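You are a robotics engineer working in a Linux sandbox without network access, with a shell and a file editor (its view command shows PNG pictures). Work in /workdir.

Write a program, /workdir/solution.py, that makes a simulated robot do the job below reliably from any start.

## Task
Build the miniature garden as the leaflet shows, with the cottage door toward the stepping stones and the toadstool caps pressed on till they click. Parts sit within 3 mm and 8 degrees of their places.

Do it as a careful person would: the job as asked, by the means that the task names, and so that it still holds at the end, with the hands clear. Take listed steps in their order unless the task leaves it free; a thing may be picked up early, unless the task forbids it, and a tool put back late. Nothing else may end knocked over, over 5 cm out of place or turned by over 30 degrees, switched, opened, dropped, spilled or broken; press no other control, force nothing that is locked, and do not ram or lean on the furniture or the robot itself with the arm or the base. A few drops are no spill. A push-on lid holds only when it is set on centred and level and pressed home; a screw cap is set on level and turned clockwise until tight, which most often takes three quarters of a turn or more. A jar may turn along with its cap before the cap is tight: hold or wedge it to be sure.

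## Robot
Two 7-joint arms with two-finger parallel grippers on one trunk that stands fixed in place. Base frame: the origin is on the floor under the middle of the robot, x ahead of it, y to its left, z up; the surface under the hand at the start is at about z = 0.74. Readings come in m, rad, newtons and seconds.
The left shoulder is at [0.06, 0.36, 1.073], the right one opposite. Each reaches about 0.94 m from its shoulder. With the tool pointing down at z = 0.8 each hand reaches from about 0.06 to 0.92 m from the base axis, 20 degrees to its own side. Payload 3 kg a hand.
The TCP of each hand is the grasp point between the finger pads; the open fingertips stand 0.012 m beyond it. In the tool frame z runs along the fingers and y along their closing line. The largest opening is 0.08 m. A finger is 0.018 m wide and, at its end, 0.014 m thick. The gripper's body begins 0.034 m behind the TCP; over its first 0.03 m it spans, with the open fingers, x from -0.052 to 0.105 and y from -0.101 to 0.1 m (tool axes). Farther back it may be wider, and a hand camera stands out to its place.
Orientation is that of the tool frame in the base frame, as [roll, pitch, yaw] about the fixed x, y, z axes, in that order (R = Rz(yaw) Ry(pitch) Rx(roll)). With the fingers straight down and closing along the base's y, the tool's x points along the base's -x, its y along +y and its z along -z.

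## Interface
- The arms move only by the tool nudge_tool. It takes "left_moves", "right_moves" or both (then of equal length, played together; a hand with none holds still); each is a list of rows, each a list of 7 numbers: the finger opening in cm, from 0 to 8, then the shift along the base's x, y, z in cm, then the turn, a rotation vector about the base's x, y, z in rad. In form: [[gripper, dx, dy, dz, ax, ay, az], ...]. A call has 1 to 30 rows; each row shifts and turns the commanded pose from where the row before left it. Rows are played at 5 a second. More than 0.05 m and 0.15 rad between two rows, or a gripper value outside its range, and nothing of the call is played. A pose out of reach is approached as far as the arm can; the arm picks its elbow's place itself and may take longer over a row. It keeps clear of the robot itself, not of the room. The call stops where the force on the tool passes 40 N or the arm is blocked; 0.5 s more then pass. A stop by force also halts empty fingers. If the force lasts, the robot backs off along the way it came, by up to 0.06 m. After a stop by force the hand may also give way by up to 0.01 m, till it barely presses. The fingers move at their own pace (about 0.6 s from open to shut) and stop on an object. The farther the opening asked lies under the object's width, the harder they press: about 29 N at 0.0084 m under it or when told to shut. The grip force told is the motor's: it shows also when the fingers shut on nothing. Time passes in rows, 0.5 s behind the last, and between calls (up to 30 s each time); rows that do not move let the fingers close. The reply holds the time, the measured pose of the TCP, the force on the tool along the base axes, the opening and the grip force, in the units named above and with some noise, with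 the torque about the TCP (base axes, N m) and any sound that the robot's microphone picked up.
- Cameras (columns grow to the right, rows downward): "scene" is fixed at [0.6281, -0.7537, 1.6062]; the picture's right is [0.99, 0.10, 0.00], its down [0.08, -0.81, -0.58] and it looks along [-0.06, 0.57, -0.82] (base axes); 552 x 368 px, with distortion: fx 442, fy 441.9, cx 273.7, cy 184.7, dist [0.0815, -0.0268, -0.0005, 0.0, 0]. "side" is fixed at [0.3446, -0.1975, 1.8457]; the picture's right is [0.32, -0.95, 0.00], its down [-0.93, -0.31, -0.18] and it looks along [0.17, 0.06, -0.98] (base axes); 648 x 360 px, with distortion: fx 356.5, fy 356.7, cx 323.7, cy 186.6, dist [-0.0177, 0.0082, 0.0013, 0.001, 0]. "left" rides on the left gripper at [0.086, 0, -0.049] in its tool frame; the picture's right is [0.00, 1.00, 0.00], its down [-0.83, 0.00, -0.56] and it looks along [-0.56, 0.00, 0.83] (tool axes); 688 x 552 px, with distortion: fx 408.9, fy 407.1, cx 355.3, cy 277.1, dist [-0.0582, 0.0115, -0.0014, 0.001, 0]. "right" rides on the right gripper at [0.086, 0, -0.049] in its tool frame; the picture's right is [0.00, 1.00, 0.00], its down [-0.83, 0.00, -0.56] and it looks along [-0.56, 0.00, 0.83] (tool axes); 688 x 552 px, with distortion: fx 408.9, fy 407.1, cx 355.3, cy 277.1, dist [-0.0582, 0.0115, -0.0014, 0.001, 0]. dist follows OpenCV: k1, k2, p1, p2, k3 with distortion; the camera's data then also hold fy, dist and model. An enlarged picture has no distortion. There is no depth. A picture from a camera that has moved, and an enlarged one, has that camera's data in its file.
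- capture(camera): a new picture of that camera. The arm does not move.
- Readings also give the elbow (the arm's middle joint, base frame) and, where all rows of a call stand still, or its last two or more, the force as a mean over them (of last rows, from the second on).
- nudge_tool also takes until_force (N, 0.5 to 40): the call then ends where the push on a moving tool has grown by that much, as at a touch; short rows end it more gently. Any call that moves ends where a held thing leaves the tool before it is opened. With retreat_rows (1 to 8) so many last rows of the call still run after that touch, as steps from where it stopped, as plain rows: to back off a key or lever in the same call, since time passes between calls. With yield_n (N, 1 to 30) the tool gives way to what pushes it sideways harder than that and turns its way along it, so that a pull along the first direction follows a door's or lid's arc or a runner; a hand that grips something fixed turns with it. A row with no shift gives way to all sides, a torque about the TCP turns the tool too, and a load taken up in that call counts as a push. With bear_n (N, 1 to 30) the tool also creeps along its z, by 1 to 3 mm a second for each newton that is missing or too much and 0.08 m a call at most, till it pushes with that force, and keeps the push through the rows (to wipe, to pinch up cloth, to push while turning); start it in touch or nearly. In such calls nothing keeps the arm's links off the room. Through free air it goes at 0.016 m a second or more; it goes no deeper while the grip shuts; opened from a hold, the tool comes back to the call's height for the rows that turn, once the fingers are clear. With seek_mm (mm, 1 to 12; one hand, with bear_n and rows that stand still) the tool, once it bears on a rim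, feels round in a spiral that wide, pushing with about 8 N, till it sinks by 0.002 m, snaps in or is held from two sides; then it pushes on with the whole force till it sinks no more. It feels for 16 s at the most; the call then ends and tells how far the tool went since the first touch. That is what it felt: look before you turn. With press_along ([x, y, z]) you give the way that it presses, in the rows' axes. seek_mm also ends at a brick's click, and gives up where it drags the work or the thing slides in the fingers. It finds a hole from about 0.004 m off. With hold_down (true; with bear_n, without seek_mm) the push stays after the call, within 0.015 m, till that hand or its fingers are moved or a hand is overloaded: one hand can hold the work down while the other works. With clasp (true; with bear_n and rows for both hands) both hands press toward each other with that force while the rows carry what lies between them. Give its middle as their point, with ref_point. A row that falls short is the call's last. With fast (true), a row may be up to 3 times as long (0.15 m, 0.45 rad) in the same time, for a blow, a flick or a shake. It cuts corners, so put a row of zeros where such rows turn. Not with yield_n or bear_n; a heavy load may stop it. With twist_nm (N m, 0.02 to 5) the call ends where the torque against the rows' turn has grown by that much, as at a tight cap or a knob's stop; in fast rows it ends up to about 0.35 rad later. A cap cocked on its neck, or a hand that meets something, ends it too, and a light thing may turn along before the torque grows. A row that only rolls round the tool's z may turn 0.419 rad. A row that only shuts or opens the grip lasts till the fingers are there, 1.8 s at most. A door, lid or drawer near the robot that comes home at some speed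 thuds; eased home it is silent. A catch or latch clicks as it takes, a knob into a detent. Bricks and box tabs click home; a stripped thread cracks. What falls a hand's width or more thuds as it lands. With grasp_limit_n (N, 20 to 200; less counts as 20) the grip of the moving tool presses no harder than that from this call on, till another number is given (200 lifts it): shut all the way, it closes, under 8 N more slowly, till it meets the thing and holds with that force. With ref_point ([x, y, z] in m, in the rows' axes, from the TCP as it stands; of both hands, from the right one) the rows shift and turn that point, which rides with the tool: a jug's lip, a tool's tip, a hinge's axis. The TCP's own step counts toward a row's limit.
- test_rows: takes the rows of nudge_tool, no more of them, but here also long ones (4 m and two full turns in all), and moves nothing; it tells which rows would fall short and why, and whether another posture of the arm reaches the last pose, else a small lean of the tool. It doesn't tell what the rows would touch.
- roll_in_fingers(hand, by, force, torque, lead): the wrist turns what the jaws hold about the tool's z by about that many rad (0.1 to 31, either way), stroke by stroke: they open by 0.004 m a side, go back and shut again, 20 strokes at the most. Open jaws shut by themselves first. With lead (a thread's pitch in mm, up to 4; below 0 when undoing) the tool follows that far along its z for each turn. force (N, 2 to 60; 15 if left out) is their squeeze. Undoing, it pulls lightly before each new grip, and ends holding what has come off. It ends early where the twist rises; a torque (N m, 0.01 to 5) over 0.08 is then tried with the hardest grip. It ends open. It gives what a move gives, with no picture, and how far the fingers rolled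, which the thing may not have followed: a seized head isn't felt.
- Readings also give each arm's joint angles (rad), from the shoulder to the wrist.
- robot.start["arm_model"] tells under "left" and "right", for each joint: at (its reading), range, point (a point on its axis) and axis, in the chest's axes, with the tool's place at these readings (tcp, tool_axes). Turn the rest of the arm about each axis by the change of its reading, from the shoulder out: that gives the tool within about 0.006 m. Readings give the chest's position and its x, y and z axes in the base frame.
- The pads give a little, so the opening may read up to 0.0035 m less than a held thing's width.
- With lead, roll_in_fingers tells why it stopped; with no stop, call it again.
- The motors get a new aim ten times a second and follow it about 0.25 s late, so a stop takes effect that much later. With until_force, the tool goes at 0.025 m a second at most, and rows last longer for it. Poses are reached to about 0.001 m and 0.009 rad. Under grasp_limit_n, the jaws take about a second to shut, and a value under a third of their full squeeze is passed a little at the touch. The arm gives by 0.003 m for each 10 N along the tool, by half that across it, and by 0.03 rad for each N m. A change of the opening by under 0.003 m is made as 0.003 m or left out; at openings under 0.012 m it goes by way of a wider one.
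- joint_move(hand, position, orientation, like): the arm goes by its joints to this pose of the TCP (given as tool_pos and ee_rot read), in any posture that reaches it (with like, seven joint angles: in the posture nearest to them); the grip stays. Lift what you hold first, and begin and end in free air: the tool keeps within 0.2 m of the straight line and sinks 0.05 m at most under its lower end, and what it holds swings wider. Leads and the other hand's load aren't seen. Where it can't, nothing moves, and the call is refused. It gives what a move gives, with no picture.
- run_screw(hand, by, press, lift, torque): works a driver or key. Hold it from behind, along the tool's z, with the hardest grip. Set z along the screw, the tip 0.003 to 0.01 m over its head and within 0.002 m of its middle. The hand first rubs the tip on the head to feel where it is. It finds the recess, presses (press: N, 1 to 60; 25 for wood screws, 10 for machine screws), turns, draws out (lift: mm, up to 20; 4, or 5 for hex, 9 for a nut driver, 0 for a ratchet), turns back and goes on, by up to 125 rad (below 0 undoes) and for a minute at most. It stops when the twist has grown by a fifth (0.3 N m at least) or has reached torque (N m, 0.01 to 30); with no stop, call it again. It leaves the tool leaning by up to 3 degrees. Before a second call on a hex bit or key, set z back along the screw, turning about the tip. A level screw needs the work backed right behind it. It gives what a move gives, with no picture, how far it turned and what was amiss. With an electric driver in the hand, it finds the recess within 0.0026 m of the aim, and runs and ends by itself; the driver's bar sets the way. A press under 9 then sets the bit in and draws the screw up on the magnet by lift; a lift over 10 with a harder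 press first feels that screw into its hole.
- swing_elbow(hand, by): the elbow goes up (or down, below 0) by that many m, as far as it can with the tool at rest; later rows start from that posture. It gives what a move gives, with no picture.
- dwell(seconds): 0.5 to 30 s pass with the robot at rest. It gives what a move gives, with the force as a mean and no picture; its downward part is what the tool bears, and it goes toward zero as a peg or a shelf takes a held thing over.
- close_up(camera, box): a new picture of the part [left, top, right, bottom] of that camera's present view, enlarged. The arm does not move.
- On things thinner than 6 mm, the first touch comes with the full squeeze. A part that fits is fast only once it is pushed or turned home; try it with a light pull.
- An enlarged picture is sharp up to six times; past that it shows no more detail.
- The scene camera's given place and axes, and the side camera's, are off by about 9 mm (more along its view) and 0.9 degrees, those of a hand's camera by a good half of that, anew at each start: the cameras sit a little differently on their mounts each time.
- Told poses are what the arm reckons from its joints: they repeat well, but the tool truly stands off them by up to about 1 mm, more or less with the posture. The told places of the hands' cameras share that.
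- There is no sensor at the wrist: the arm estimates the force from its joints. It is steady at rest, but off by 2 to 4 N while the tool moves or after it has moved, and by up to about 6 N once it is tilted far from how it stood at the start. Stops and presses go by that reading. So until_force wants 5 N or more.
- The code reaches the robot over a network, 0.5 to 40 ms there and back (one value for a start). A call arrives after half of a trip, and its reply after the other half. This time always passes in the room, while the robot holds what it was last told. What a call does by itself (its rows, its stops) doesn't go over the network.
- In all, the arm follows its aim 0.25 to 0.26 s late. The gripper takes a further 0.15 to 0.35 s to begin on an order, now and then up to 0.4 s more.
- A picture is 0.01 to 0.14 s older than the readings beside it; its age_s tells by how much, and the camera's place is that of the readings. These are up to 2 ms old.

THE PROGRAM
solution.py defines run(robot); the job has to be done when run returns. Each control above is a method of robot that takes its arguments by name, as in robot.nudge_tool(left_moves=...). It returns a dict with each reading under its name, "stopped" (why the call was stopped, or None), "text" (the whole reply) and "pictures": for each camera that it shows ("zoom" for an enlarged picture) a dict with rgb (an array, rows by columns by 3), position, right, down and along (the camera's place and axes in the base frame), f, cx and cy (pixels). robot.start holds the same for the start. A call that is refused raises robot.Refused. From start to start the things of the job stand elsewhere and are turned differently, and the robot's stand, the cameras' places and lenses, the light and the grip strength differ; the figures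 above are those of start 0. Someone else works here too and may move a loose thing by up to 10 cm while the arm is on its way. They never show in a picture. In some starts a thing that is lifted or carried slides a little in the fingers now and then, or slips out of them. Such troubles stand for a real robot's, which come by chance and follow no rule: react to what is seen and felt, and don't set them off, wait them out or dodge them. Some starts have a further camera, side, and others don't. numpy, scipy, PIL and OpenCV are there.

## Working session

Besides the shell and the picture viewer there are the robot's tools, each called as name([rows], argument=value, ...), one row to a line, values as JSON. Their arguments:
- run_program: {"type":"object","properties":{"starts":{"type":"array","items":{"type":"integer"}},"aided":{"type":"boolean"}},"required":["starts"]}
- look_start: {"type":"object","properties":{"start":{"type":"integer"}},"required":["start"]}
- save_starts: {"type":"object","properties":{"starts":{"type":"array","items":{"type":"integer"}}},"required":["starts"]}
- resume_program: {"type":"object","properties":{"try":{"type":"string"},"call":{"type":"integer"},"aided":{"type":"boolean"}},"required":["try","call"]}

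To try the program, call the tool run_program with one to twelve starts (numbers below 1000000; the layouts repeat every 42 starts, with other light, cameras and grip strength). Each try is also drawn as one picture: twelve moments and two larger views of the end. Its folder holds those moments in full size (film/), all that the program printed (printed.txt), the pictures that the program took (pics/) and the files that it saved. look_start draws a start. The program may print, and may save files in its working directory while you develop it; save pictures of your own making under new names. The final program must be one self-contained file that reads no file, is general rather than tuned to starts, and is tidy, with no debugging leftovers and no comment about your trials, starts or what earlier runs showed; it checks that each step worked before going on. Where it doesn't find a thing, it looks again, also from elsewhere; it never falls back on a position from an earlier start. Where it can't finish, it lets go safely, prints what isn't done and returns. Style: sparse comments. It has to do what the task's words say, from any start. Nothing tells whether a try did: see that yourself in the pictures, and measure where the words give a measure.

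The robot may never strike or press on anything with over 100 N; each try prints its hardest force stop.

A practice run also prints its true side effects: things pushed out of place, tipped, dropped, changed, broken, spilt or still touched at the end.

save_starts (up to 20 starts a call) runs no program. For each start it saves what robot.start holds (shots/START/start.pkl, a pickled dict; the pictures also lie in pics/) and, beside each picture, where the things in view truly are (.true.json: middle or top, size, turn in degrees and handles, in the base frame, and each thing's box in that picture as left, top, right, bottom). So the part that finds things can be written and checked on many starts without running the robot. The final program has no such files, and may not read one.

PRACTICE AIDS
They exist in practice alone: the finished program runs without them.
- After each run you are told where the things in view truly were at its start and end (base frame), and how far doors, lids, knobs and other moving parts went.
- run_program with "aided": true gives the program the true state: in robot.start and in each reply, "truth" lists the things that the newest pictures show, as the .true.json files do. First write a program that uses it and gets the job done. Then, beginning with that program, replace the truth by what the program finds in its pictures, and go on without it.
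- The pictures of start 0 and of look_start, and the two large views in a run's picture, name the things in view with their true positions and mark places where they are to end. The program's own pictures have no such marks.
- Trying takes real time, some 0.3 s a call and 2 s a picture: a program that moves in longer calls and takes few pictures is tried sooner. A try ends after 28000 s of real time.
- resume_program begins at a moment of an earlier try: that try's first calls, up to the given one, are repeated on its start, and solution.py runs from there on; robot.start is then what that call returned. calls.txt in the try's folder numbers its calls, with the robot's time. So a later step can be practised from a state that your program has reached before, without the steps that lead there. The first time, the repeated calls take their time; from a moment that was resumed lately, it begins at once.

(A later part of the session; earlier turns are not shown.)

```bash
cd /workdir; cat src/e_plan.py
```

```text
# ---------------------------------------------------------------- clearance and grasps

LEANING = 0.55  # The tilt up to which a part still counts as standing.


class Room:
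    """What the hand must keep off: a cloud of points, a level floor, the garden's base and the wall.

    leeway is added to all clearances, so that a plan under way is not given up over a small correction.
    """

    def __init__(self, floor, wall, base, clouds, leeway):
        self.floor, self.wall, self.base, self.leeway = floor, wall, base, leeway
        self.cloud = np.vstack([*clouds, carry(base, BASE_CLOUD)]).astype(np.float32)
        self.tree = cKDTree(self.cloud)

    def height(self, points):
        slab = (abs(carry(inv(self.base), points) - SLAB.middle) - SLAB.high + SLAB.middle).max(-1)
        return np.minimum(np.minimum(points[..., 2] - self.floor, slab), self.wall - points[..., 0])

    def gap(self, tools, opening):
        """For each tool pose the gap under the fingertips."""
        return self.height(fingertips(tools, opening)).min(1)

    def clearance(self, tool, opening, boxes):
        room = min(60, self.height(carry(tool, corners(boxes))).min())
        near = self.tree.query_ball_point(carry(tool, (15, 0, -100)), 185)
        return min(room, hand_distance(carry(inv(tool), self.cloud[near]), opening, boxes)) if near else room

    def judge(self, chain, tools, opening, load=None):
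        """Room round hand and arm, gap under the fingertips and slack of the joints, for each tool pose."""
        tools, opening = np.array(tools), np.broadcast_to(opening, len(tools))
        q, slack = chain.solve(tools)
        room, gap, ok = np.full(len(tools), -1.0), self.gap(tools, opening), slack > 0
        if ok.any():
            boxes = chain.body if load is None else np.vstack([chain.body, [load]])
            room[ok] = [self.clearance(tool, width, boxes) for tool, width in zip(tools[ok], opening[ok])]
            balls = chain.balls(q[ok])
            free = np.minimum(self.tree.query(balls, distance_upper_bound=120)[0], self.height(balls)).min(1) - 55
            room[ok] = np.minimum(room[ok], free) + self.leeway
        return room, gap, slack

    def route(self, arm, goal, opening):
        """Poses that lead the arm to the goal through free air, or None."""
        start, chain, load = arm.aim, arm.chain, arm.load()
        ends, gaps, slacks = self.judge(chain, [start, goal], opening, load)
        ends, hub = np.minimum(ends, gaps), np.array([480, 200 * arm.sign, 0])

        def raised(T, z):
            return shifted(T, UP * max(0, z - T[2, 3]))

        for z, through_hub in [(0, False), (0.1, False), *itertools.product((870, 930, 1000, 1070), (False, True))]:
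            z = max(start[2, 3], goal[2, 3]) if z == 0.1 else z
            stops = [start, raised(start, z), raised(goal, z), goal]
            if through_hub:
                stops[2:2] = [pose(hub + UP * z, T[:3, :3]) for T in (start, goal)]
            legs = [chain.between(a, b, 15, 0.065) for a, b in zip(stops, stops[1:]) if norm(a - b) > 1e-6] or [[goal]]
            poses = np.array(sum(legs, []))
            away = norm(poses[:, None, :3, 3] - [start[:3, 3], goal[:3, 3]], axis=2)
            room, gap, slack = self.judge(chain, poses, opening, load)
            need = np.minimum((ends - 1.5 + 0.15 * away).min(1), 18)
            if ((np.minimum(room, gap) > need) & (slack > min(0, slacks[0] - 0.01)) | (away[:, 0] < 50) & (slacks[0] <= 0)).all():
                return [T for leg in legs for T in leg[::-2][::-1] + leg[-1:]][:-1]
        return None


class Grasp:
    """The tool's pose in a part's frame; grasps of one family differ only by a symmetry of the part.

    A grasp without a family is a pinch: it may turn and push the part, and has a way in of its own, given as
    offsets from the tool's pose, from the inside out.
    """

    def __init__(self, tool, width, cost, family, opening=None):
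        self.tool, self.width, self.cost, self.family, self.way = tool, width, cost, family, None
        self.opening = min(max(width + 10, 16), 80) if opening is None else opening
        self.release = max(width + 6, 14) if opening is None else 80


def sunk(pitch):
    """How far the fingertips reach below the middle of the pads."""
    return 8.4 * abs(np.cos(pitch)) + 8 * abs(np.sin(pitch))


def grasps_of(room, part):
    """The grasps with the pads flat on the part that keep the fingertips off what it stands or lies on."""
    found, lies = [], tilt_of(part.T) > LEANING
    for directions, width, height, lowest, shifts, penalty in part.kind.grips:
        level = [d for d in directions if abs(part.T[2, :2] @ (np.cos(rad(d)), np.sin(rad(d)))) < (0.15 if lies else 0.36)]
        for direction, pitch, shift in itertools.product(level, range(-180, 180, 5 if lies else 10), shifts):
            R = hand_rot(rad(direction - 90), rad(pitch))
            slant = deg(np.arccos(np.clip(-part.T[2, :3] @ R[:, 2], -1, 1)))
            if slant < 65:
                pads = turn(UP * rad(direction - 90)) @ (shift, 0, max(height, lowest + sunk(rad(pitch))))
                cost = penalty + (slant / 25) ** 2 + slant / 30 + abs(shift) / 20 + 10 * abs(part.T[2, :3] @ R[:, 1])
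                family = (width, height, pitch, shift, direction % round(deg(part.kind.period)) if part.kind.keyed else 0)
                grasp = Grasp(pose(pads - PAD_AHEAD * R[:, 2], R), width, cost, family)
                lift = max(0, 1.7 - room.gap([part.T @ grasp.tool], grasp.opening)[0])
                grasp.tool = shifted(grasp.tool, lift * part.T[2, :3])
                if lift < 9 and box_distance(carry(inv(grasp.tool), part.kind.cloud).T, BODY).min() > 4:
                    found.append(grasp)
    return found


def pinches_of(room, chain, part, rng):
    """Level grasps from any side, off the middle too, for a part that stands where no proper grasp fits."""
    kind, count = part.kind, 12000
    points = carry(part.T, kind.cloud)
    floor, top = points[:, 2].min(), points[:, 2].max()
    yaw, pitch, shift, aside, height = rng.uniform((-np.pi, -0.8, -5, -1, -0.5), (np.pi, 1.15, 5, 1, 1), (count, 5)).T
    lowest = floor + sunk(pitch) + 2
    pads = carry(part.T, kind.shape.middle + rng.uniform(-0.35, 0.35, (count, 3)) * (kind.shape.high - kind.shape.low))
    pads += np.c_[np.cos(yaw), np.sin(yaw), 0 * yaw] * shift[:, None]
    pads[:, 2] = np.maximum(lowest, lowest + (top - 2 - lowest) * height)
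    tools = np.array([pose(p, hand_rot(a, b)) @ pose(-PAD_AHEAD * UP) for p, a, b in zip(pads, yaw, pitch)])
    face = np.array(list(itertools.product(np.linspace(-7.5, 7.5, 6), [0], PAD_AHEAD + np.linspace(-7.5, 7.5, 6))))
    for k in np.nonzero(chain.solve(tools)[1] > 0)[0]:
        tool, sides, normals = inv(part.T) @ tools[k], [], []
        for sign in (-1, 1):
            eye = carry(tool, (0, 1e4 * sign, 0))
            depth, _, normal = kind.shape.cast(eye, unit(carry(tool, face) - eye))
            sides.append(sign * (1e4 - depth.min()))
            normals.append(part.T[:3, :3] @ normal[depth.argmin()])
        width = sides[1] - sides[0]
        if 3 < width < 70 and normals[0] @ normals[1] < -0.75 and max(normals[0][2], normals[1][2]) < 0.25:
            push = aside[k] * (70 - width) / 2 * (height[k] < 0)
            tool = tool @ pose((0, np.mean(sides) + push, 0))
            local, opening = carry(inv(tool), kind.cloud), width + 10 + 2 * abs(push)
            if hand_distance(local, opening, chain.body) > 3:
                lever = norm(carry(inv(tool), kind.weight)[[0, 2]] - (0, PAD_AHEAD))
                cost = abs(push) / 8 + 3 * np.arccos(min(normals[1] @ tools[k, :3, 1], 1)) + lever / 10 + 20 / np.isfinite(depth).sum()
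                yield Grasp(tool, width, cost, None, opening)


def standoff(tool, rise):
    """Where the hand stops to look, short of a pose that it will come down on."""
    return shifted(tool, UP * rise - 30 * tool[:3, 2])


def tightness(free, gap, slack):
    return np.where((free > 2) & (gap > 1), np.maximum(0, 10 - free) / 4 + np.maximum(0, 0.25 - slack) * 2, np.inf)


def prices(room, chain, tools, openings, rise):
    """What it costs to come down on each tool pose, counting tight places; infinite where it cannot be done."""
    tools, cost = np.array(tools), np.zeros(len(tools))
    openings = np.broadcast_to(openings, len(tools))
    for weight, at in ((2, tools), (1, [shifted(t, UP * rise / 2) for t in tools]), (1, [standoff(t, rise) for t in tools])):
        ok = np.nonzero(np.isfinite(cost))[0]
        if len(ok):
            cost[ok] += weight * tightness(*room.judge(chain, np.array(at)[ok], openings[ok]))
    return cost


def way_price(room, chain, part, grasp, way):
    """What it costs to come to a grasp along the way."""
    stops = [shifted(part.T @ grasp.tool, offset) for offset in [0, *way]]
    poses = [stops[0], *(T for a, b in zip(stops, stops[1:]) for T in chain.between(a, b, 10, 1))]
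    if min(hand_distance(carry(inv(T) @ part.T, part.kind.cloud), grasp.opening, chain.body) for T in poses) < 2:
        return np.inf
    return 4 * tightness(*room.judge(chain, poses, grasp.opening)).max()


def ways_in(tool):
    back, side = -tool[:3, 2], tool[:3, 1]
    for last, first in itertools.product((back * 45, UP * 35, back * 25, UP * 16), (back, UP, side, -side)):
        yield [last / 2, last, last + 100 * first]


def passing(room, giver, taker, kind, tool, opening):
    """How a part with a tool at this pose in its frame can go to the other hand: cost, pose in the air and new grasp."""
    away = [tool @ pose(-UP * d) for d in (0, 10, 20)]
    hand, ways = hand_cloud(opening, giver.body + (-3, 3)), []
    hand = np.vstack([carry(tool, hand), *(carry(T, hand[hand[:, 2] > -20]) for T in away[1:])])
    if min(hand_distance(carry(inv(T), kind.cloud), opening, giver.body) for T in away) > 1:
        for grasp in sorted(grasps_of(room, Part(kind, pose(UP * 2000))), key=lambda grasp: grasp.cost)[:400]:
            free, facing = np.inf, -tool[:3, 2] @ grasp.tool[:3, 2]
            for d in (0, 10, 20, 40):
                if free > 2.5 and facing < 0.8:
                    free = min(free, hand_distance(carry(inv(grasp.tool @ pose(-UP * d)), hand), grasp.opening, taker.body))
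            if 2.5 < free < np.inf and hand_distance(carry(inv(grasp.tool), hand), grasp.width, taker.body) > 1:
                ways.append((grasp.cost + max(0, 6 - free) + 6 * max(facing, 0), grasp))
            if len(ways) == 60:
                break
    leans = [Rotation.from_euler("yxz", a, degrees=True).as_matrix()
             for a in itertools.product((20, 40, 55), (-8, 0, 8), (-20, 0, 20))]
    for cost, grasp in sorted(ways, key=lambda way: way[0])[:30]:
        one, other = tool[:3, 2], grasp.tool[:3, 2]
        y, z = unit(other - one) * np.sign(giver.shoulder[1]), -unit(other + one)
        poses = np.array([pose((x, 0, 940), R @ [np.cross(y, z), y, z]) for R in leans for x in (480, 560, 640)])
        tools = [(chain, poses @ T @ pose(-UP * d)) for chain, T in ((giver, tool), (taker, grasp.tool)) for d in (0, 70)]
        slack = np.min([np.minimum(chain.solve(T)[1], -2 * T[:, 2, 2]) for chain, T in tools], axis=0)
        if slack.max() > 0.2:
            return cost + 10 * max(0, 0.4 - slack.max()), poses[slack.argmax()], grasp
    return np.inf, None, None


def resting(kind, tool, opening, attitude):
    """The pose nearest to the attitude in which a hand can leave a part on the floor z = 0, and how far it leans."""
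    for lean in rad(sorted(range(-120, 121, 4), key=abs)):
        T = pose(rot=attitude @ turn(tool[:3, 1] * lean))
        T[2, 3] = -carry(T, kind.shape.points)[:, 2].min()
        drop = max(0, 1.5 - fingertips([T @ tool], opening)[..., 2].min(), 5 - carry(T @ tool, corners(BODY))[:, 2].min())
        if drop < 3:
            return shifted(T, UP * drop), abs(lean)
    return T, np.inf
```

```bash
cd /workdir; cat src/h_job.py | head -330
```

```text
# ---------------------------------------------------------------- the job

RISE = 42
# Tool places and pitches from which a hand surveys its half of the table.
OUTLOOKS = [((580, 450, 1100), 35), ((720, 430, 1080), 15), ((680, 100, 1100), 15), ((580, 130, 1100), 35)]


class Job:
    def __init__(self, robot):
        self.arms, self.world = [Arm(robot, "right"), Arm(robot, "left")], World()
        self.inspected, self.searches, self.redone = False, 0, collections.Counter()

    def other(self, arm):
        return self.arms[arm is self.arms[0]]

    # Moving and looking

    def travel(self, arm, goal, grip=None, blind=0, alone=True):
        other = self.other(arm)
        if alone and not other.parked():
            self.travel(other, other.rest, None, blind, False)
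        room = self.world.room(blind=blind, extra=[] if other.parked() else [other.cloud()])
        poses = room.route(arm, goal, max(grip or 0, arm.opening))
        if poses is None:
            raise Mishap(f"there is no free way for the {arm.side} arm")
        arm.trail = []
        stopped = arm.play(poses + [goal], grip)
        if stopped:
            raise Mishap(f"the {arm.side} arm was stopped: {stopped}", arm.tool[:3, 3])
        arm.settle()
        arm.raise_elbow()
        arm.trail = [arm.aim]

    def vantage(self, arm, target, distance, yaw, pitch, blind):
        """The tool pose nearest to the wished one from which the camera looks at the target, or None."""
        choices = sorted(itertools.product(range(-120, 121, 20), range(-45, 46, 15), (0, 40, 80, 140)),
                         key=lambda c: abs(c[0] - yaw) + 1.5 * abs(c[1] - pitch) + c[2])
        bearing, room, tools = arm.bearing(target), self.world.room(blind=blind), []
        for a, b, farther in choices:
            T = pose(rot=hand_rot(bearing + rad(a), rad(b)))
            tools.append(shifted(T, target - carry(T @ LENS, (0, -0.15 * distance, distance + farther))))
        for first in range(0, len(tools), 20):
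            free, gap, slack = room.judge(arm.chain, tools[first:first + 20], 80, arm.load())
            for k in np.nonzero((free > 20) & (gap > 20) & (slack > 0.05))[0]:
                if room.route(arm, tools[first + k], 80) is not None:
                    return tools[first + k]
        return None

    def circle(self, arm, target, wishes, blind=0):
        """Brings the camera before the target, once for each wish of distance, yaw from the arm's bearing and pitch."""
        for distance, yaw, pitch in wishes:
            tool = self.vantage(arm, target, distance, yaw, pitch, blind)
            if tool is not None:
                self.travel(arm, tool, None if arm.part else 80, blind)
                yield tool

    def watch(self, arm, target, wishes, blind=0):
        return (arm.look() for _ in self.circle(arm, target, wishes, blind))

    def nearer_arm(self, place):
        """The arm to look at a place with: the one that is at work, unless the place lies far to the other side."""
        return min(self.arms, key=lambda arm: abs(place[1] - 360 * arm.sign) + 300 * arm.parked())

    def overlook(self, arm, shift=(0, 0, 0), yaw=0):
        views = []
        for place, pitch in OUTLOOKS:
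            goal = pose(np.add(place, shift) * (1, arm.sign, 1), hand_rot(-arm.sign * rad(yaw), rad(pitch)))
            self.travel(arm, goal, None if arm.part else 80, 130)
            views.append(arm.look())
        return views

    # Finding things

    def calibrate(self, arm, views):
        """Learns how the arm's camera is mounted and where the base stands."""
        world = self.world
        rough = next((T for T in (find_base(view, world.table) for view in views[::-1]) if T is not None), world.base)
        if rough is None:
            return False
        for x, distance, yaw, pitch in ((0, 300, 50, 0), (70, 200, 0, -15), (-70, 200, 0, 30), (70, 200, -100, 30),
                                        (-70, 200, -100, 0)):
            views += self.watch(arm, carry(rough, (x, 0, LAWN)), [(distance, arm.sign * yaw, pitch)], 75)
        seen = {view: T for view in views for T in [spot_base(view, world.table, rough)] if T is not None}
        if len(seen) < 3:
            return False
        base, mount, _ = calibrate(list(seen), list(seen.values()), rough, arm.mount)
        for view in views:
            view.T = view.told @ mount
        fits = {view: fit([view], lawn_edges(), base, base[:3, 3], 130, (1.5, 1.5, 1.5, 0.002, 0.002, 0.006)) for view in views}
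        seen = {view: T for view, (T, share) in fits.items() if share > 0.5}
        if len(seen) < 5:
            return False
        base, mount, share = calibrate(list(seen), list(seen.values()), base, mount)
        note("calibrated", arm.side, len(seen), base[:3, 3], deg(yaw_of(base)), mount[:3, 3], turn_of(mount) * 1000, share)
        if share < 0.6:
            return False
        offset = np.r_[0, 0, world.table - base[2, 3]]
        if world.base is not None and norm(world.base[:3, 3] - base[:3, 3]) < 5:
            offset = world.base[:3, 3] - base[:3, 3]
        world.base, arm.mount, arm.offset = shifted(base, offset), mount, arm.offset + offset
        arm.rebias(offset)
        arm.tint = Survey(views[0], world.table).tint
        for view in views:
            view.told = shifted(view.told, offset)
            view.T, view.blockers = view.told @ mount, [(fingers_shape(80, 1.0), view.told @ inv(arm.lens))]
        return True

    def survey(self):
        world, views = self.world, []
        for arm in self.arms:
            for shift, yaw in (((0, 0, 0), 0), ((-40, -60, 20), 30), ((20, 40, 20), -30)):
                own = self.overlook(arm, shift, yaw)
                world.leaflets = find_leaflets([Survey(view, world.table) for view in views + own], world.table)
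                if world.leaflets and self.calibrate(arm, own):
                    break
            else:
                raise Mishap("the garden's base or its leaflet was not found")
            views += own[:len(OUTLOOKS) + 1]
        surveys = [Survey(view, world.table) for view in views]
        world.mat = find_mat(surveys, world.table)
        world.wall = Ground.XY[world.mat][:, 0].max() + 20
        world.leaflets = [fit(views, lambda eye: outline(BOARD, eye, 4), T, T[:3, 3], 210, (1.5, 1.5, 0.3, 1e-4, 1e-4, 0.006))[0]
                          for T in find_leaflets(surveys, world.table)]
        surveys = world.study(views)
        world.take_stock(surveys, self.wanted(), False)
        world.map_clutter(surveys)
        world.surveyed = True
        note("surveyed", world.wall, [(T[:3, 3], deg(yaw_of(T))) for T in world.leaflets], len(world.parts), [len(c) for c in world.clutter], world=world)

    def wanted(self):
        """The kinds of all parts that are not in a hand."""
        kinds = [STEPS[step][0] for step in self.world.due]
        for arm in self.arms:
            if arm.part is not None:
                kinds.remove(arm.part.kind)
        return kinds

    def look_round(self, place, least=1.0):
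        """Looks afresh at what stands and lies round a place."""
        world, arm = self.world, self.nearer_arm(place)
        views = list(self.watch(arm, np.r_[place[:2], world.table], ((300, 0, 15), (280, 60, 0), (280, -60, 0)), 70))
        self.follow_base(views)
        world.take_stock(world.study(views), self.wanted(), True, least)

    def follow_base(self, views):
        """Finds the base anew, in case it has been moved; returns whether the views show enough of it."""
        world = self.world
        T = next((T for T in (find_base(view, world.table) for view in views) if T is not None), None)
        return T is not None and world.refit_base(views, (2, 2, 0.2, 1e-4, 1e-4, 0.025), T[:3, 3], T)

    def search(self, kind):
        """Looks over the whole table, from other places each time, while parts are missing; longer for this kind."""
        world = self.world
        while len(world.parts) < len(self.wanted()):
            if self.searches >= (2 if world.loose(kind) else 6):
                return
            self.searches += 1
            shift, yaw = world.rng.uniform((-40, -40, 0), (20, 40, 20)), world.rng.uniform(10, 30) * (-1) ** self.searches
            views = [view for arm in self.arms for view in self.overlook(arm, shift, yaw)]
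            self.follow_base(views)
            world.take_stock(world.study(views), self.wanted(), True)
        self.searches = 0

    def find_door(self, cottage):
        """Settles which way the cottage faces, from views that show two of its walls."""
        world, place = self.world, cottage.middle()
        arm, views = self.nearer_arm(place), []
        askew = deg(wrap(yaw_of(cottage.T) + rad(45) - arm.bearing(place), rad(90)))
        for view in self.watch(arm, place, [(200, askew + a, -15) for a in (0, -90 * np.sign(askew), 90 * np.sign(askew))]):
            views.append(view)
            surveys = world.study(views)
            score, T = examine(surveys, COTTAGE, [np.eye(4)], cottage.T[:3, 3])
            for facing in (T, T @ pose(yaw=np.pi)) if score > 1.1 else ():
                shows = door_shows(surveys[-1], facing, world.hiding(cottage))
                if shows is not None:
                    cottage.T, cottage.sure = facing if shows else facing @ pose(yaw=np.pi), True
                    return

    # Planning

    def landing(self, arm, room, tool, opening, goals, rise):
        """The cheapest of the goals for a part that has the tool at this pose in its frame, with its cost."""
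        tools = np.array([goal @ tool for goal, _ in goals])
        cost = prices(room, arm.chain, tools, opening, rise) + [extra for _, extra in goals]
        cost += 0.1 * abs(arm.chain.split(tools)[2] - arm.chain.split(tools)[0])
        return cost.min(), goals[cost.argmin()][0]

    def seating(self, arm, room, step, tool, opening):
        """The cost and the pose with which a part held so can be put in its seat."""
        kind = STEPS[step][0]
        goals = [(self.world.seat(step) @ pose(yaw=yaw), 0) for yaw in kind.turns()]
        return self.landing(arm, room, tool, opening, goals, kind.entry + 10)

    def staging(self, arm, room, kind, tool, opening, attitude=np.eye(3)):
        """The cost and the pose with which a part held so can be left on the table, turned as in the garden if that can be."""
        rest, lean = resting(kind, tool, opening, attitude)
        yaw, extra = yaw_of(self.world.base), 4 * lean / kind.tipping
        if lean > 0.55 * kind.tipping:
            yaw, extra = self.world.rng.uniform(0, 7), extra + (20 if lean < 0.9 * kind.tipping else 40)
        goals = [(pose(place, yaw=yaw + a) @ rest, extra + k / 10 + kind.keyed * abs(wrap(a + yaw_of(rest), kind.period or 1)))
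                 for k, place in enumerate(self.world.clearings(kind, room)[:12:2]) for a in rad(np.arange(0, 360, 30))]
        return self.landing(arm, room, tool, opening, goals, 25) if goals else (np.inf, None)

    def righting(self, arm, room, kind, grasp, budget):
        """What it costs to bring a part held so into a pose from which it can be put in."""
        cost = self.staging(arm, room, kind, grasp.tool, grasp.release)[0]
        if min(cost, budget) < 12:
            return cost
        return min(cost, 10 + passing(room, arm.chain, self.other(arm).chain, kind, grasp.tool, grasp.release)[0])

    def choose(self, parts, onward):
        """The cheapest grasp of one of the parts, as arm, part and grasp, or None; onward prices what follows it."""
        best, least = None, np.inf
        for part in parts:
            room = self.world.room(part)
            grasps = grasps_of(room, part)
            for arm in self.arms if grasps else ():
                tools, later = np.array([part.T @ grasp.tool for grasp in grasps]), {}
                cost = prices(room, arm.chain, tools, [g.opening for g in grasps], RISE) + [g.cost for g in grasps]
                cost += 0.1 * abs(arm.chain.split(tools)[2] - arm.chain.split(tools)[0]) + 0.3 * arm.parked() + 2 * arm.misses
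                for k in np.argsort(cost):
                    grasp = grasps[k]
                    if cost[k] >= least:
                        break
                    if grasp.family not in later:
                        later[grasp.family] = onward(arm, room, grasp, least - cost[k])
                    total = cost[k] + later[grasp.family]
                    if total < least and room.route(arm, standoff(tools[k], RISE), grasp.opening) is not None:
                        best, least = (arm, part, grasp), total
        note("chosen", least, best and (best[0].side, best[1].T[:3, 3], best[2].family))
        return best

    def choose_pinch(self, part):
        """The cheapest pinch of the part that has a free way in, as arm, part and grasp, or None."""
        room, best, least = self.world.room(part), None, np.inf
        for arm in self.arms:
            grasps = list(pinches_of(room, arm.chain, part, self.world.rng))
            if not grasps:
                continue
            tools = np.array([part.T @ grasp.tool for grasp in grasps])
            cost = 3 * tightness(*room.judge(arm.chain, tools, [g.opening for g in grasps])) + [g.cost for g in grasps]
            for k in np.argsort(cost)[:25]:
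                for n, way in enumerate(ways_in(tools[k]) if cost[k] < least else ()):
                    total = cost[k] + n / 10 + way_price(room, arm.chain, part, grasps[k], way)
                    if total < least and room.route(arm, shifted(tools[k], way[-1]), grasps[k].opening) is not None:
                        best, least, grasps[k].way = (arm, part, grasps[k]), total, way
        note("pinch", least, best and (best[0].side, best[2].width, best[2].opening, best[2].cost, np.array(best[2].way[1:]).ravel()))
        return best

    # Handling

    def fetch(self, step):
        """Takes up a part for the step; returns the arm that holds it."""
        world, kind = self.world, STEPS[step][0]
        self.search(kind)
        parts = world.loose(kind)
        if not parts:
            raise Impasse(f"no {kind.name} was found")
        parts = [p for p in parts if norm(p.middle() - world.seat(step)[:3, 3]) < 2 * kind.span + 30] or parts
        if not parts[0].sure and tilt_of(parts[0].T) < LEANING:
            self.find_door(parts[0])
        plan = self.choose([p for p in parts if p.sure],
                           lambda arm, room, grasp, _: self.seating(arm, room, step, grasp.tool, grasp.release)[0])
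        if plan is None:
            for part in parts:
                self.look_closely(part)
            plan = self.choose(parts, lambda arm, room, grasp, budget: self.righting(arm, room, kind, grasp, budget))
        plan = plan or next(filter(None, map(self.choose_pinch, parts)), None)
        if plan is None:
            raise Mishap(f"the {kind.name} cannot be grasped")
        self.pick(*plan)
        return plan[0]

    def confirm(self, part, views):
        world = self.world
        if world.refit(part, views, part.kind.play(part.T, 2.5)) < (0.6 if world.was_refuted(part) < 2 else 0.45):
            world.parts.remove(part)
            world.refuted.append(part)
            raise Mishap(f"the {part.kind.name} is not where it was", part.middle())

    def look_closely(self, part):
        arm = min(self.arms, key=lambda arm: norm(part.middle() - arm.chain.shoulder))
        self.confirm(part, [arm.look(part.around(15)) for _ in self.circle(arm, part.middle(), ((170, 0, 0), (170, 60, 0)))])

    def pick(self, arm, part, grasp):
        world, kind, tool = self.world, part.kind, part.T @ grasp.tool
        up = part.T[:3, 2] if tilt_of(part.T) < LEANING else UP
        way = grasp.way or [up * 28, standoff(tool, RISE)[:3, 3] - tool[:3, 3]]
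        self.travel(arm, shifted(tool, way[-1]), grasp.opening if grasp.way else max(grasp.opening, 40))
        if grasp.way:
            arm.enter(shifted(tool, way[1]))
        planned = part.T
        self.confirm(part, [arm.look(part.around(10))])
        tool = shifted(tool, carry(part.T @ inv(planned), tool[:3, 3]) - tool[:3, 3]) if grasp.way else part.T @ grasp.tool
        room = world.room(part, leeway=1)
        tool = shifted(tool, UP * max(0, 1.5 - room.gap([tool], grasp.opening)[0]))
        if np.isinf(tightness(*room.judge(arm.chain, [tool, shifted(tool, way[0])], grasp.opening))).any():
            raise Mishap(f"the {kind.name} needs another grasp")
        arm.enter(shifted(tool, way[0]), grasp.opening)
        arm.glide(tool, step=4, until_force=8)
        arm.set_grip(0)
        note("grip", arm.opening, grasp.width, arm.force, arm.tool[:3, 3] - tool[:3, 3])
        world.parts.remove(part)
        if arm.opening < 1.5 if grasp.way else abs(arm.opening + 1 - grasp.width) > 2.5:
            arm.set_grip(grasp.opening)
            raise Mishap(f"the {kind.name} was not gripped well", part.middle())
        arm.part, arm.grasp, arm.held, arm.attitude = part, grasp, inv(arm.tool) @ part.T, part.T[:3, :3]
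        arm.held[1, 3] -= carry(arm.held, kind.weight if grasp.way else grasp.tool[:3, 3])[1]
        arm.glide(*arm.trail[::-1], step=6)
        arm.trail = arm.trail[:1]

    def deliver(self, arm, step):
        """Puts the held part in its place; if it cannot get there as it is held, in the other hand or on the table."""
        if arm.grasp.way:
            return self.set_down(arm, arm.attitude)
        if not arm.find_load() or arm.part.kind is not STEPS[step][0]:
            return self.set_down(arm)
        room, hold = self.world.room(leeway=1), (inv(arm.held), arm.grasp.release)
        cost, goal = self.seating(arm, room, step, *hold)
        if arm.part.sure and np.isfinite(cost):
            return self.insert(arm, step, goal)
        if self.staging(arm, room, arm.part.kind, *hold)[0] > 12:
            cost, goal, grasp = passing(room, arm.chain, self.other(arm).chain, arm.part.kind, *hold)
            if np.isfinite(cost):
                return self.hand_over(arm, goal, grasp)
        return self.set_down(arm)

    def hand_over(self, giver, meeting, grasp):
```

```bash
cd /workdir; cat src/h_job.py | tail -n +331
```

```text
        taker, part, planned = self.other(giver), giver.part, giver.held
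        note("hand over", meeting[:3, 3], grasp.family, (meeting @ inv(planned))[:3, 2], (meeting @ grasp.tool)[:3, 2])
        self.travel(giver, meeting @ inv(planned))
        if giver.find_load() and norm(giver.held[:3, 3] - planned[:3, 3]) > 4:
            raise Mishap(f"the {part.kind.name} has shifted in the hand")
        tool = giver.tool @ giver.held @ grasp.tool
        self.travel(taker, tool @ pose(-UP * 70), grasp.opening, alone=False)
        taker.enter(tool)
        taker.set_grip(0)
        note("taken", taker.opening, grasp.width, taker.force, taker.joints, giver.joints)
        if abs(taker.opening + 1 - grasp.width) > 2.5:
            taker.set_grip(grasp.opening)
            raise Mishap(f"the {part.kind.name} was not taken over")
        giver.set_grip(giver.grasp.release)
        taker.part, taker.grasp, taker.held, taker.trail = part, grasp, inv(grasp.tool), []
        giver.part, giver.trail = None, []
        giver.glide(giver.aim @ pose(-UP * 70), step=6)

    def lower(self, arm, goal, entry, beyond):
        """Lets the held part down on the goal till it bears; returns how far it stays above it."""
        tool = goal @ inv(arm.held)
        hover = shifted(tool, UP * (entry + 2.5))
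        arm.trail = [*arm.trail[:1], shifted(tool, UP * (entry + 10))]
        arm.glide(arm.trail[-1], hover, step=8)
        note("hover1", (arm.tool @ arm.held)[:3, 3] - goal[:3, 3], arm.force)
        arm.aim = shifted(arm.aim, (arm.tool @ arm.held - goal)[:3, 3] * (0.6, 0.6, 0))
        arm.line(hover)
        note("hover", (arm.tool @ arm.held)[:3, 3] - goal[:3, 3], arm.force)
        arm.bear(shifted(tool, -UP * beyond), 10)
        note("down", (arm.tool @ arm.held)[:3, 3] - goal[:3, 3], arm.force, arm.heard)
        return (arm.tool @ arm.held)[2, 3] - goal[2, 3]

    def let_go(self, arm):
        """Opens the fingers and dips them before they rise, since a light part may cling to a pad."""
        arm.line(arm.tool, grip=0)
        arm.set_grip(arm.grasp.release)
        arm.part, arm.trail = None, [standoff(arm.aim, RISE), shifted(arm.aim, UP * 25)]
        arm.glide(shifted(arm.aim, -UP * 1.7), shifted(arm.aim, UP * 8), step=2)
        arm.glide(*arm.trail[::-1], step=6)
        arm.trail = arm.trail[:1]

    def set_down(self, arm, attitude=np.eye(3)):
        """Leaves the held part on a free place of the table, and looks how it came to stand."""
        kind, room = arm.part.kind, self.world.room()
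        cost, goal = self.staging(arm, room, kind, inv(arm.held), arm.grasp.release, attitude)
        if np.isinf(cost):
            raise Mishap(f"there is no place to set the {kind.name} down")
        note("stage", cost, goal[:3, 3], deg(tilt_of(goal)))
        self.travel(arm, standoff(goal @ inv(arm.held), 25))
        self.lower(arm, goal, 24, 3 + min(room.gap([goal @ inv(arm.held)], arm.opening)[0], 20))
        self.let_go(arm)
        self.look_round(carry(goal, kind.shape.middle))

    def sight(self, arm, step, planned):
        """The goal for the held part as it shows from the standoff, turned like the planned one."""
        world, (kind, _, on) = self.world, STEPS[step]
        if on is None:
            seen = world.refit_base([arm.look()], (0.8, 0.8, 0.3, 1e-4, 1e-4, 0.004), planned[:3, 3])
        else:
            support = world.built(on)
            seen = world.refit(support, [arm.look(support.around(4))], support.kind.play(np.eye(4), 0.7)) > 0.6
        if not seen and not self.inspected:
            raise Mishap(f"the {kind.name}'s seat is not where it was", world.base[:3, 3])
        if not arm.find_load():
            raise Mishap(f"the {kind.name} is not seen in the hand")
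        goal = world.seat(step)
        yaw = yaw_of(planned) - yaw_of(goal)
        return goal @ pose(yaw=yaw - wrap(yaw, kind.period) if kind.keyed else yaw)

    def feel_in(self, arm, step, goal):
        """Lowers the held part, also a little to each side, till it bears at its seat's height; returns that seat or None."""
        kind = arm.part.kind
        for aside in ((0, 0), (0, 0), (1.5, 0), (-1.5, 0), (0, 1.5), (0, -1.5)):
            goal = self.sight(arm, step, goal)
            tool = goal @ inv(arm.held)
            moved = norm(standoff(tool, kind.entry + 10)[:3, 3] - arm.aim[:3, 3]) > 25 or norm(turn_of(tool @ inv(arm.aim))) > 0.2
            if moved or np.isinf(prices(self.world.room(leeway=1.5), arm.chain, [tool], arm.grasp.release, kind.entry + 10)[0]):
                raise Mishap(f"the {kind.name} has shifted in the hand")
            height = self.lower(arm, shifted(goal, (*aside, 0)), kind.entry, 5)
            if -3.2 < height < (3 if kind is CAP else 1.9):
                return goal
            arm.glide(*arm.trail[::-1], step=6)
            if height < 0:
                break
        return None

    def insert(self, arm, step, goal):
        part, kind = arm.part, arm.part.kind
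        self.travel(arm, standoff(goal @ inv(arm.held), kind.entry + 10))
        seat = self.feel_in(arm, step, goal)
        if seat is None:
            arm.misses += 1
            self.set_down(arm)
            raise Mishap(f"the {kind.name} does not go in", goal[:3, 3])
        if kind is CAP:
            arm.press(seat @ inv(arm.held), 26)
        part.T, part.step = seat, step
        self.world.parts.append(part)
        self.let_go(arm)
        if kind is CAP and self.clicked():
            part = self.world.join(step)
        self.verify(part, [arm.look(part.around(6))])

    def clicked(self):
        """Whether a click has been heard since this was last asked."""
        heard = self.arms[0].heard + self.arms[1].heard
        self.arms[0].heard = self.arms[1].heard = ""
        return "snap" in heard

    def press_home(self, cap):
        """Presses on a cap with the shut fingers till it clicks; if it does not, it is to be set on anew."""
        crown = carry(cap.T, UP * CAP.shape.high[2])
        arm, tools = self.nearer_arm(crown), [pose(crown + UP * 12, hand_rot(yaw)) for yaw in rad(np.arange(0, 360, 15))]
        cost = prices(self.world.room(cap), arm.chain, tools, 0, 10) + [0.1 * norm(turn_of(T @ inv(arm.aim))) for T in tools]
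        if np.isfinite(cost.min()) and "snap" not in arm.heard:
            tool = tools[cost.argmin()]
            self.travel(arm, standoff(tool, 0), 0)
            arm.glide(shifted(tool, UP * 4))
            arm.bear(shifted(tool, -UP * 4), 10)
            arm.press(tool, 30)
            arm.glide(arm.trail[0], step=6)
        if not self.clicked():
            cap.step = None
            raise Mishap("the toadstool cap did not click", crown)
        self.world.join(cap.step)

    # Checking

    def close_views(self, parts, place, wishes):
        """For each of the built parts, enlarged views from several sides; also returns whether the base showed."""
        world, arm = self.world, self.nearer_arm(place)
        sides = [[arm.look(), *(arm.look(part.around(10)) for part in parts)] for _ in self.circle(arm, place, wishes)]
        wide = [side[0] for side in sides]
        seen = self.follow_base(wide) or world.refit_base(wide, (1, 1, 0.3, 1e-4, 1e-4, 0.005), place)
        for side in sides:
            world.align(side, place)
        return [[side[k + 1] for side in sides] for k in range(len(parts))], seen

    def verify(self, part, views):
        """Counts a built part as loose again if these views and closer ones show it askew, or if it is not there."""
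        world, put, spin = self.world, part.T, 1 if part.kind.period else 0.001
        if world.refit(part, views, (0.8, 0.8, 0.5, 0.015, 0.015, 0.03 * spin)) > 0.7 and world.in_place(part):
            return
        part.T = put
        (views,), _ = self.close_views([part], part.middle(), ((170, 50, 0), (170, -50, 0)))
        put, fits = part.T, []
        for lean in [(0, 0, 0), *ring(0.2, 0, 6), *ring(0.38, 0, 12)]:
            for spread in ((1.5, 1.5, 3, 0.02, 0.02, 0.03 * spin), (1, 1, 1, 0.07, 0.07, 0.15 * spin)):
                part.T = twisted(put, np.r_[0, 0, 0, lean], put[:3, 3] + UP * 4)
                fits.append((world.refit(part, views, spread) - 0.05 * any(lean), part.T))
            if max(share for share, _ in fits) > 0.72:
                break
        share, part.T = max(fits, key=lambda result: result[0])
        if share <= 0.62:
            part.T = put
            self.look_for(part, world.hue_share(part, views, put) > 0.4)
        elif not world.in_place(part):
            print(f"The {part.kind.name} does not sit well.")
            self.redone[part.step] += 1
            if self.redone[part.step] <= 3:
                part.step = None

    def look_for(self, part, likely):
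        """Looks round for a built part that did not show clearly; if it is likely there and turns up nowhere else, it stays."""
        world, loose = self.world, self.world.loose(part.kind)
        world.parts.remove(part)
        self.look_round(part.middle(), 1.25 if likely else 1.0)
        found = next((p for p in world.loose(part.kind) if p not in loose), None)
        if found is not None:
            world.parts.remove(found)
            part.T = found.T
        if found is not None or likely:
            world.parts.append(part)
        if part not in world.parts or not world.in_place(part):
            print(f"The {part.kind.name} has left its place.")
            part.step, part.sure = None, part.kind is not COTTAGE

    def inspect(self):
        """Looks the garden over from three sides and checks each part that carries no other."""
        parts, middle = self.world.topmost(), carry(self.world.base, UP * 40)
        views, self.inspected = self.close_views(parts, middle, ((250, 0, 0), (250, 90, 0), (250, -90, 0)))
        for part, own in zip(parts, views):
            self.verify(part, own)

    # The whole job

    def withdraw(self):
        """Brings the hands into free air; returns the place where one has lost its part, or None."""
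        lost = None
        for arm in self.arms:
            if arm.part is not None:
                arm.set_grip(0)
                if arm.opening < 1.5:
                    arm.part, lost = None, arm.tool[:3, 3]
            if arm.trail and norm(arm.aim[:3, 3] - arm.trail[0][:3, 3]) > 10:
                arm.line(*arm.trail[::-1], step=6)
            arm.trail = arm.trail[:1]
        return lost

    def recover(self, mishap):
        """Gets clear and looks afresh where something went wrong."""
        lost = self.withdraw()
        where = mishap.where if lost is None else lost
        if where is not None and self.world.surveyed:
            self.look_round(where)
            if self.world.over_base(where, 0 if lost is None else 120):
                self.inspect()

    def assemble(self):
        """Works on the first open step until an inspection finds none."""
        world, attempts, mishap = self.world, collections.Counter(), None
        while max(attempts.values(), default=0) < 16:
            try:
                attempts[tuple(world.undone())] += 1
                if mishap is not None:
                    mishap, last = None, mishap
                    self.recover(last)
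                if not world.surveyed:
                    self.survey()
                if not world.undone():
                    self.inspect()
                if not world.undone():
                    return
                step = world.undone()[0]
                note("STEP", step, STEPS[step][0].name)
                if world.built(step):
                    self.press_home(world.built(step))
                else:
                    self.deliver(next((arm for arm in self.arms if arm.part), None) or self.fetch(step), step)
                self.inspected = False
            except Mishap as error:
                print(f"Trying again: {error}.")
                note("MISHAP", error)
                mishap = error
        raise Impasse("too many attempts have failed")

    def leave(self):
        """Sets down whatever is still held, and takes the hands away."""
        self.withdraw()
        for arm in self.arms:
            with contextlib.suppress(Mishap):
                if arm.part is not None:
                    self.set_down(arm)
            if arm.part is not None:
                arm.line(shifted(arm.aim, UP * (self.world.table - arm.aim[2, 3])), step=5, until_force=8)
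                with contextlib.suppress(Mishap):
                    self.let_go(arm)
        for arm in self.arms:
            with contextlib.suppress(Mishap):
                self.travel(arm, arm.rest, None, 0 if self.world.parts else 130, False)

    def build(self):
        try:
            self.assemble()
        except Impasse as error:
            print(f"Stopped: {error}.")
        self.leave()
        world = self.world
        names = [STEPS[s][0].name for s in world.due if s in world.undone() or not world.in_place(world.built(s))]
        print("Not done: " + ", ".join(names) if names else "The garden is built.")


def run(robot):
    Job(robot).build()
```

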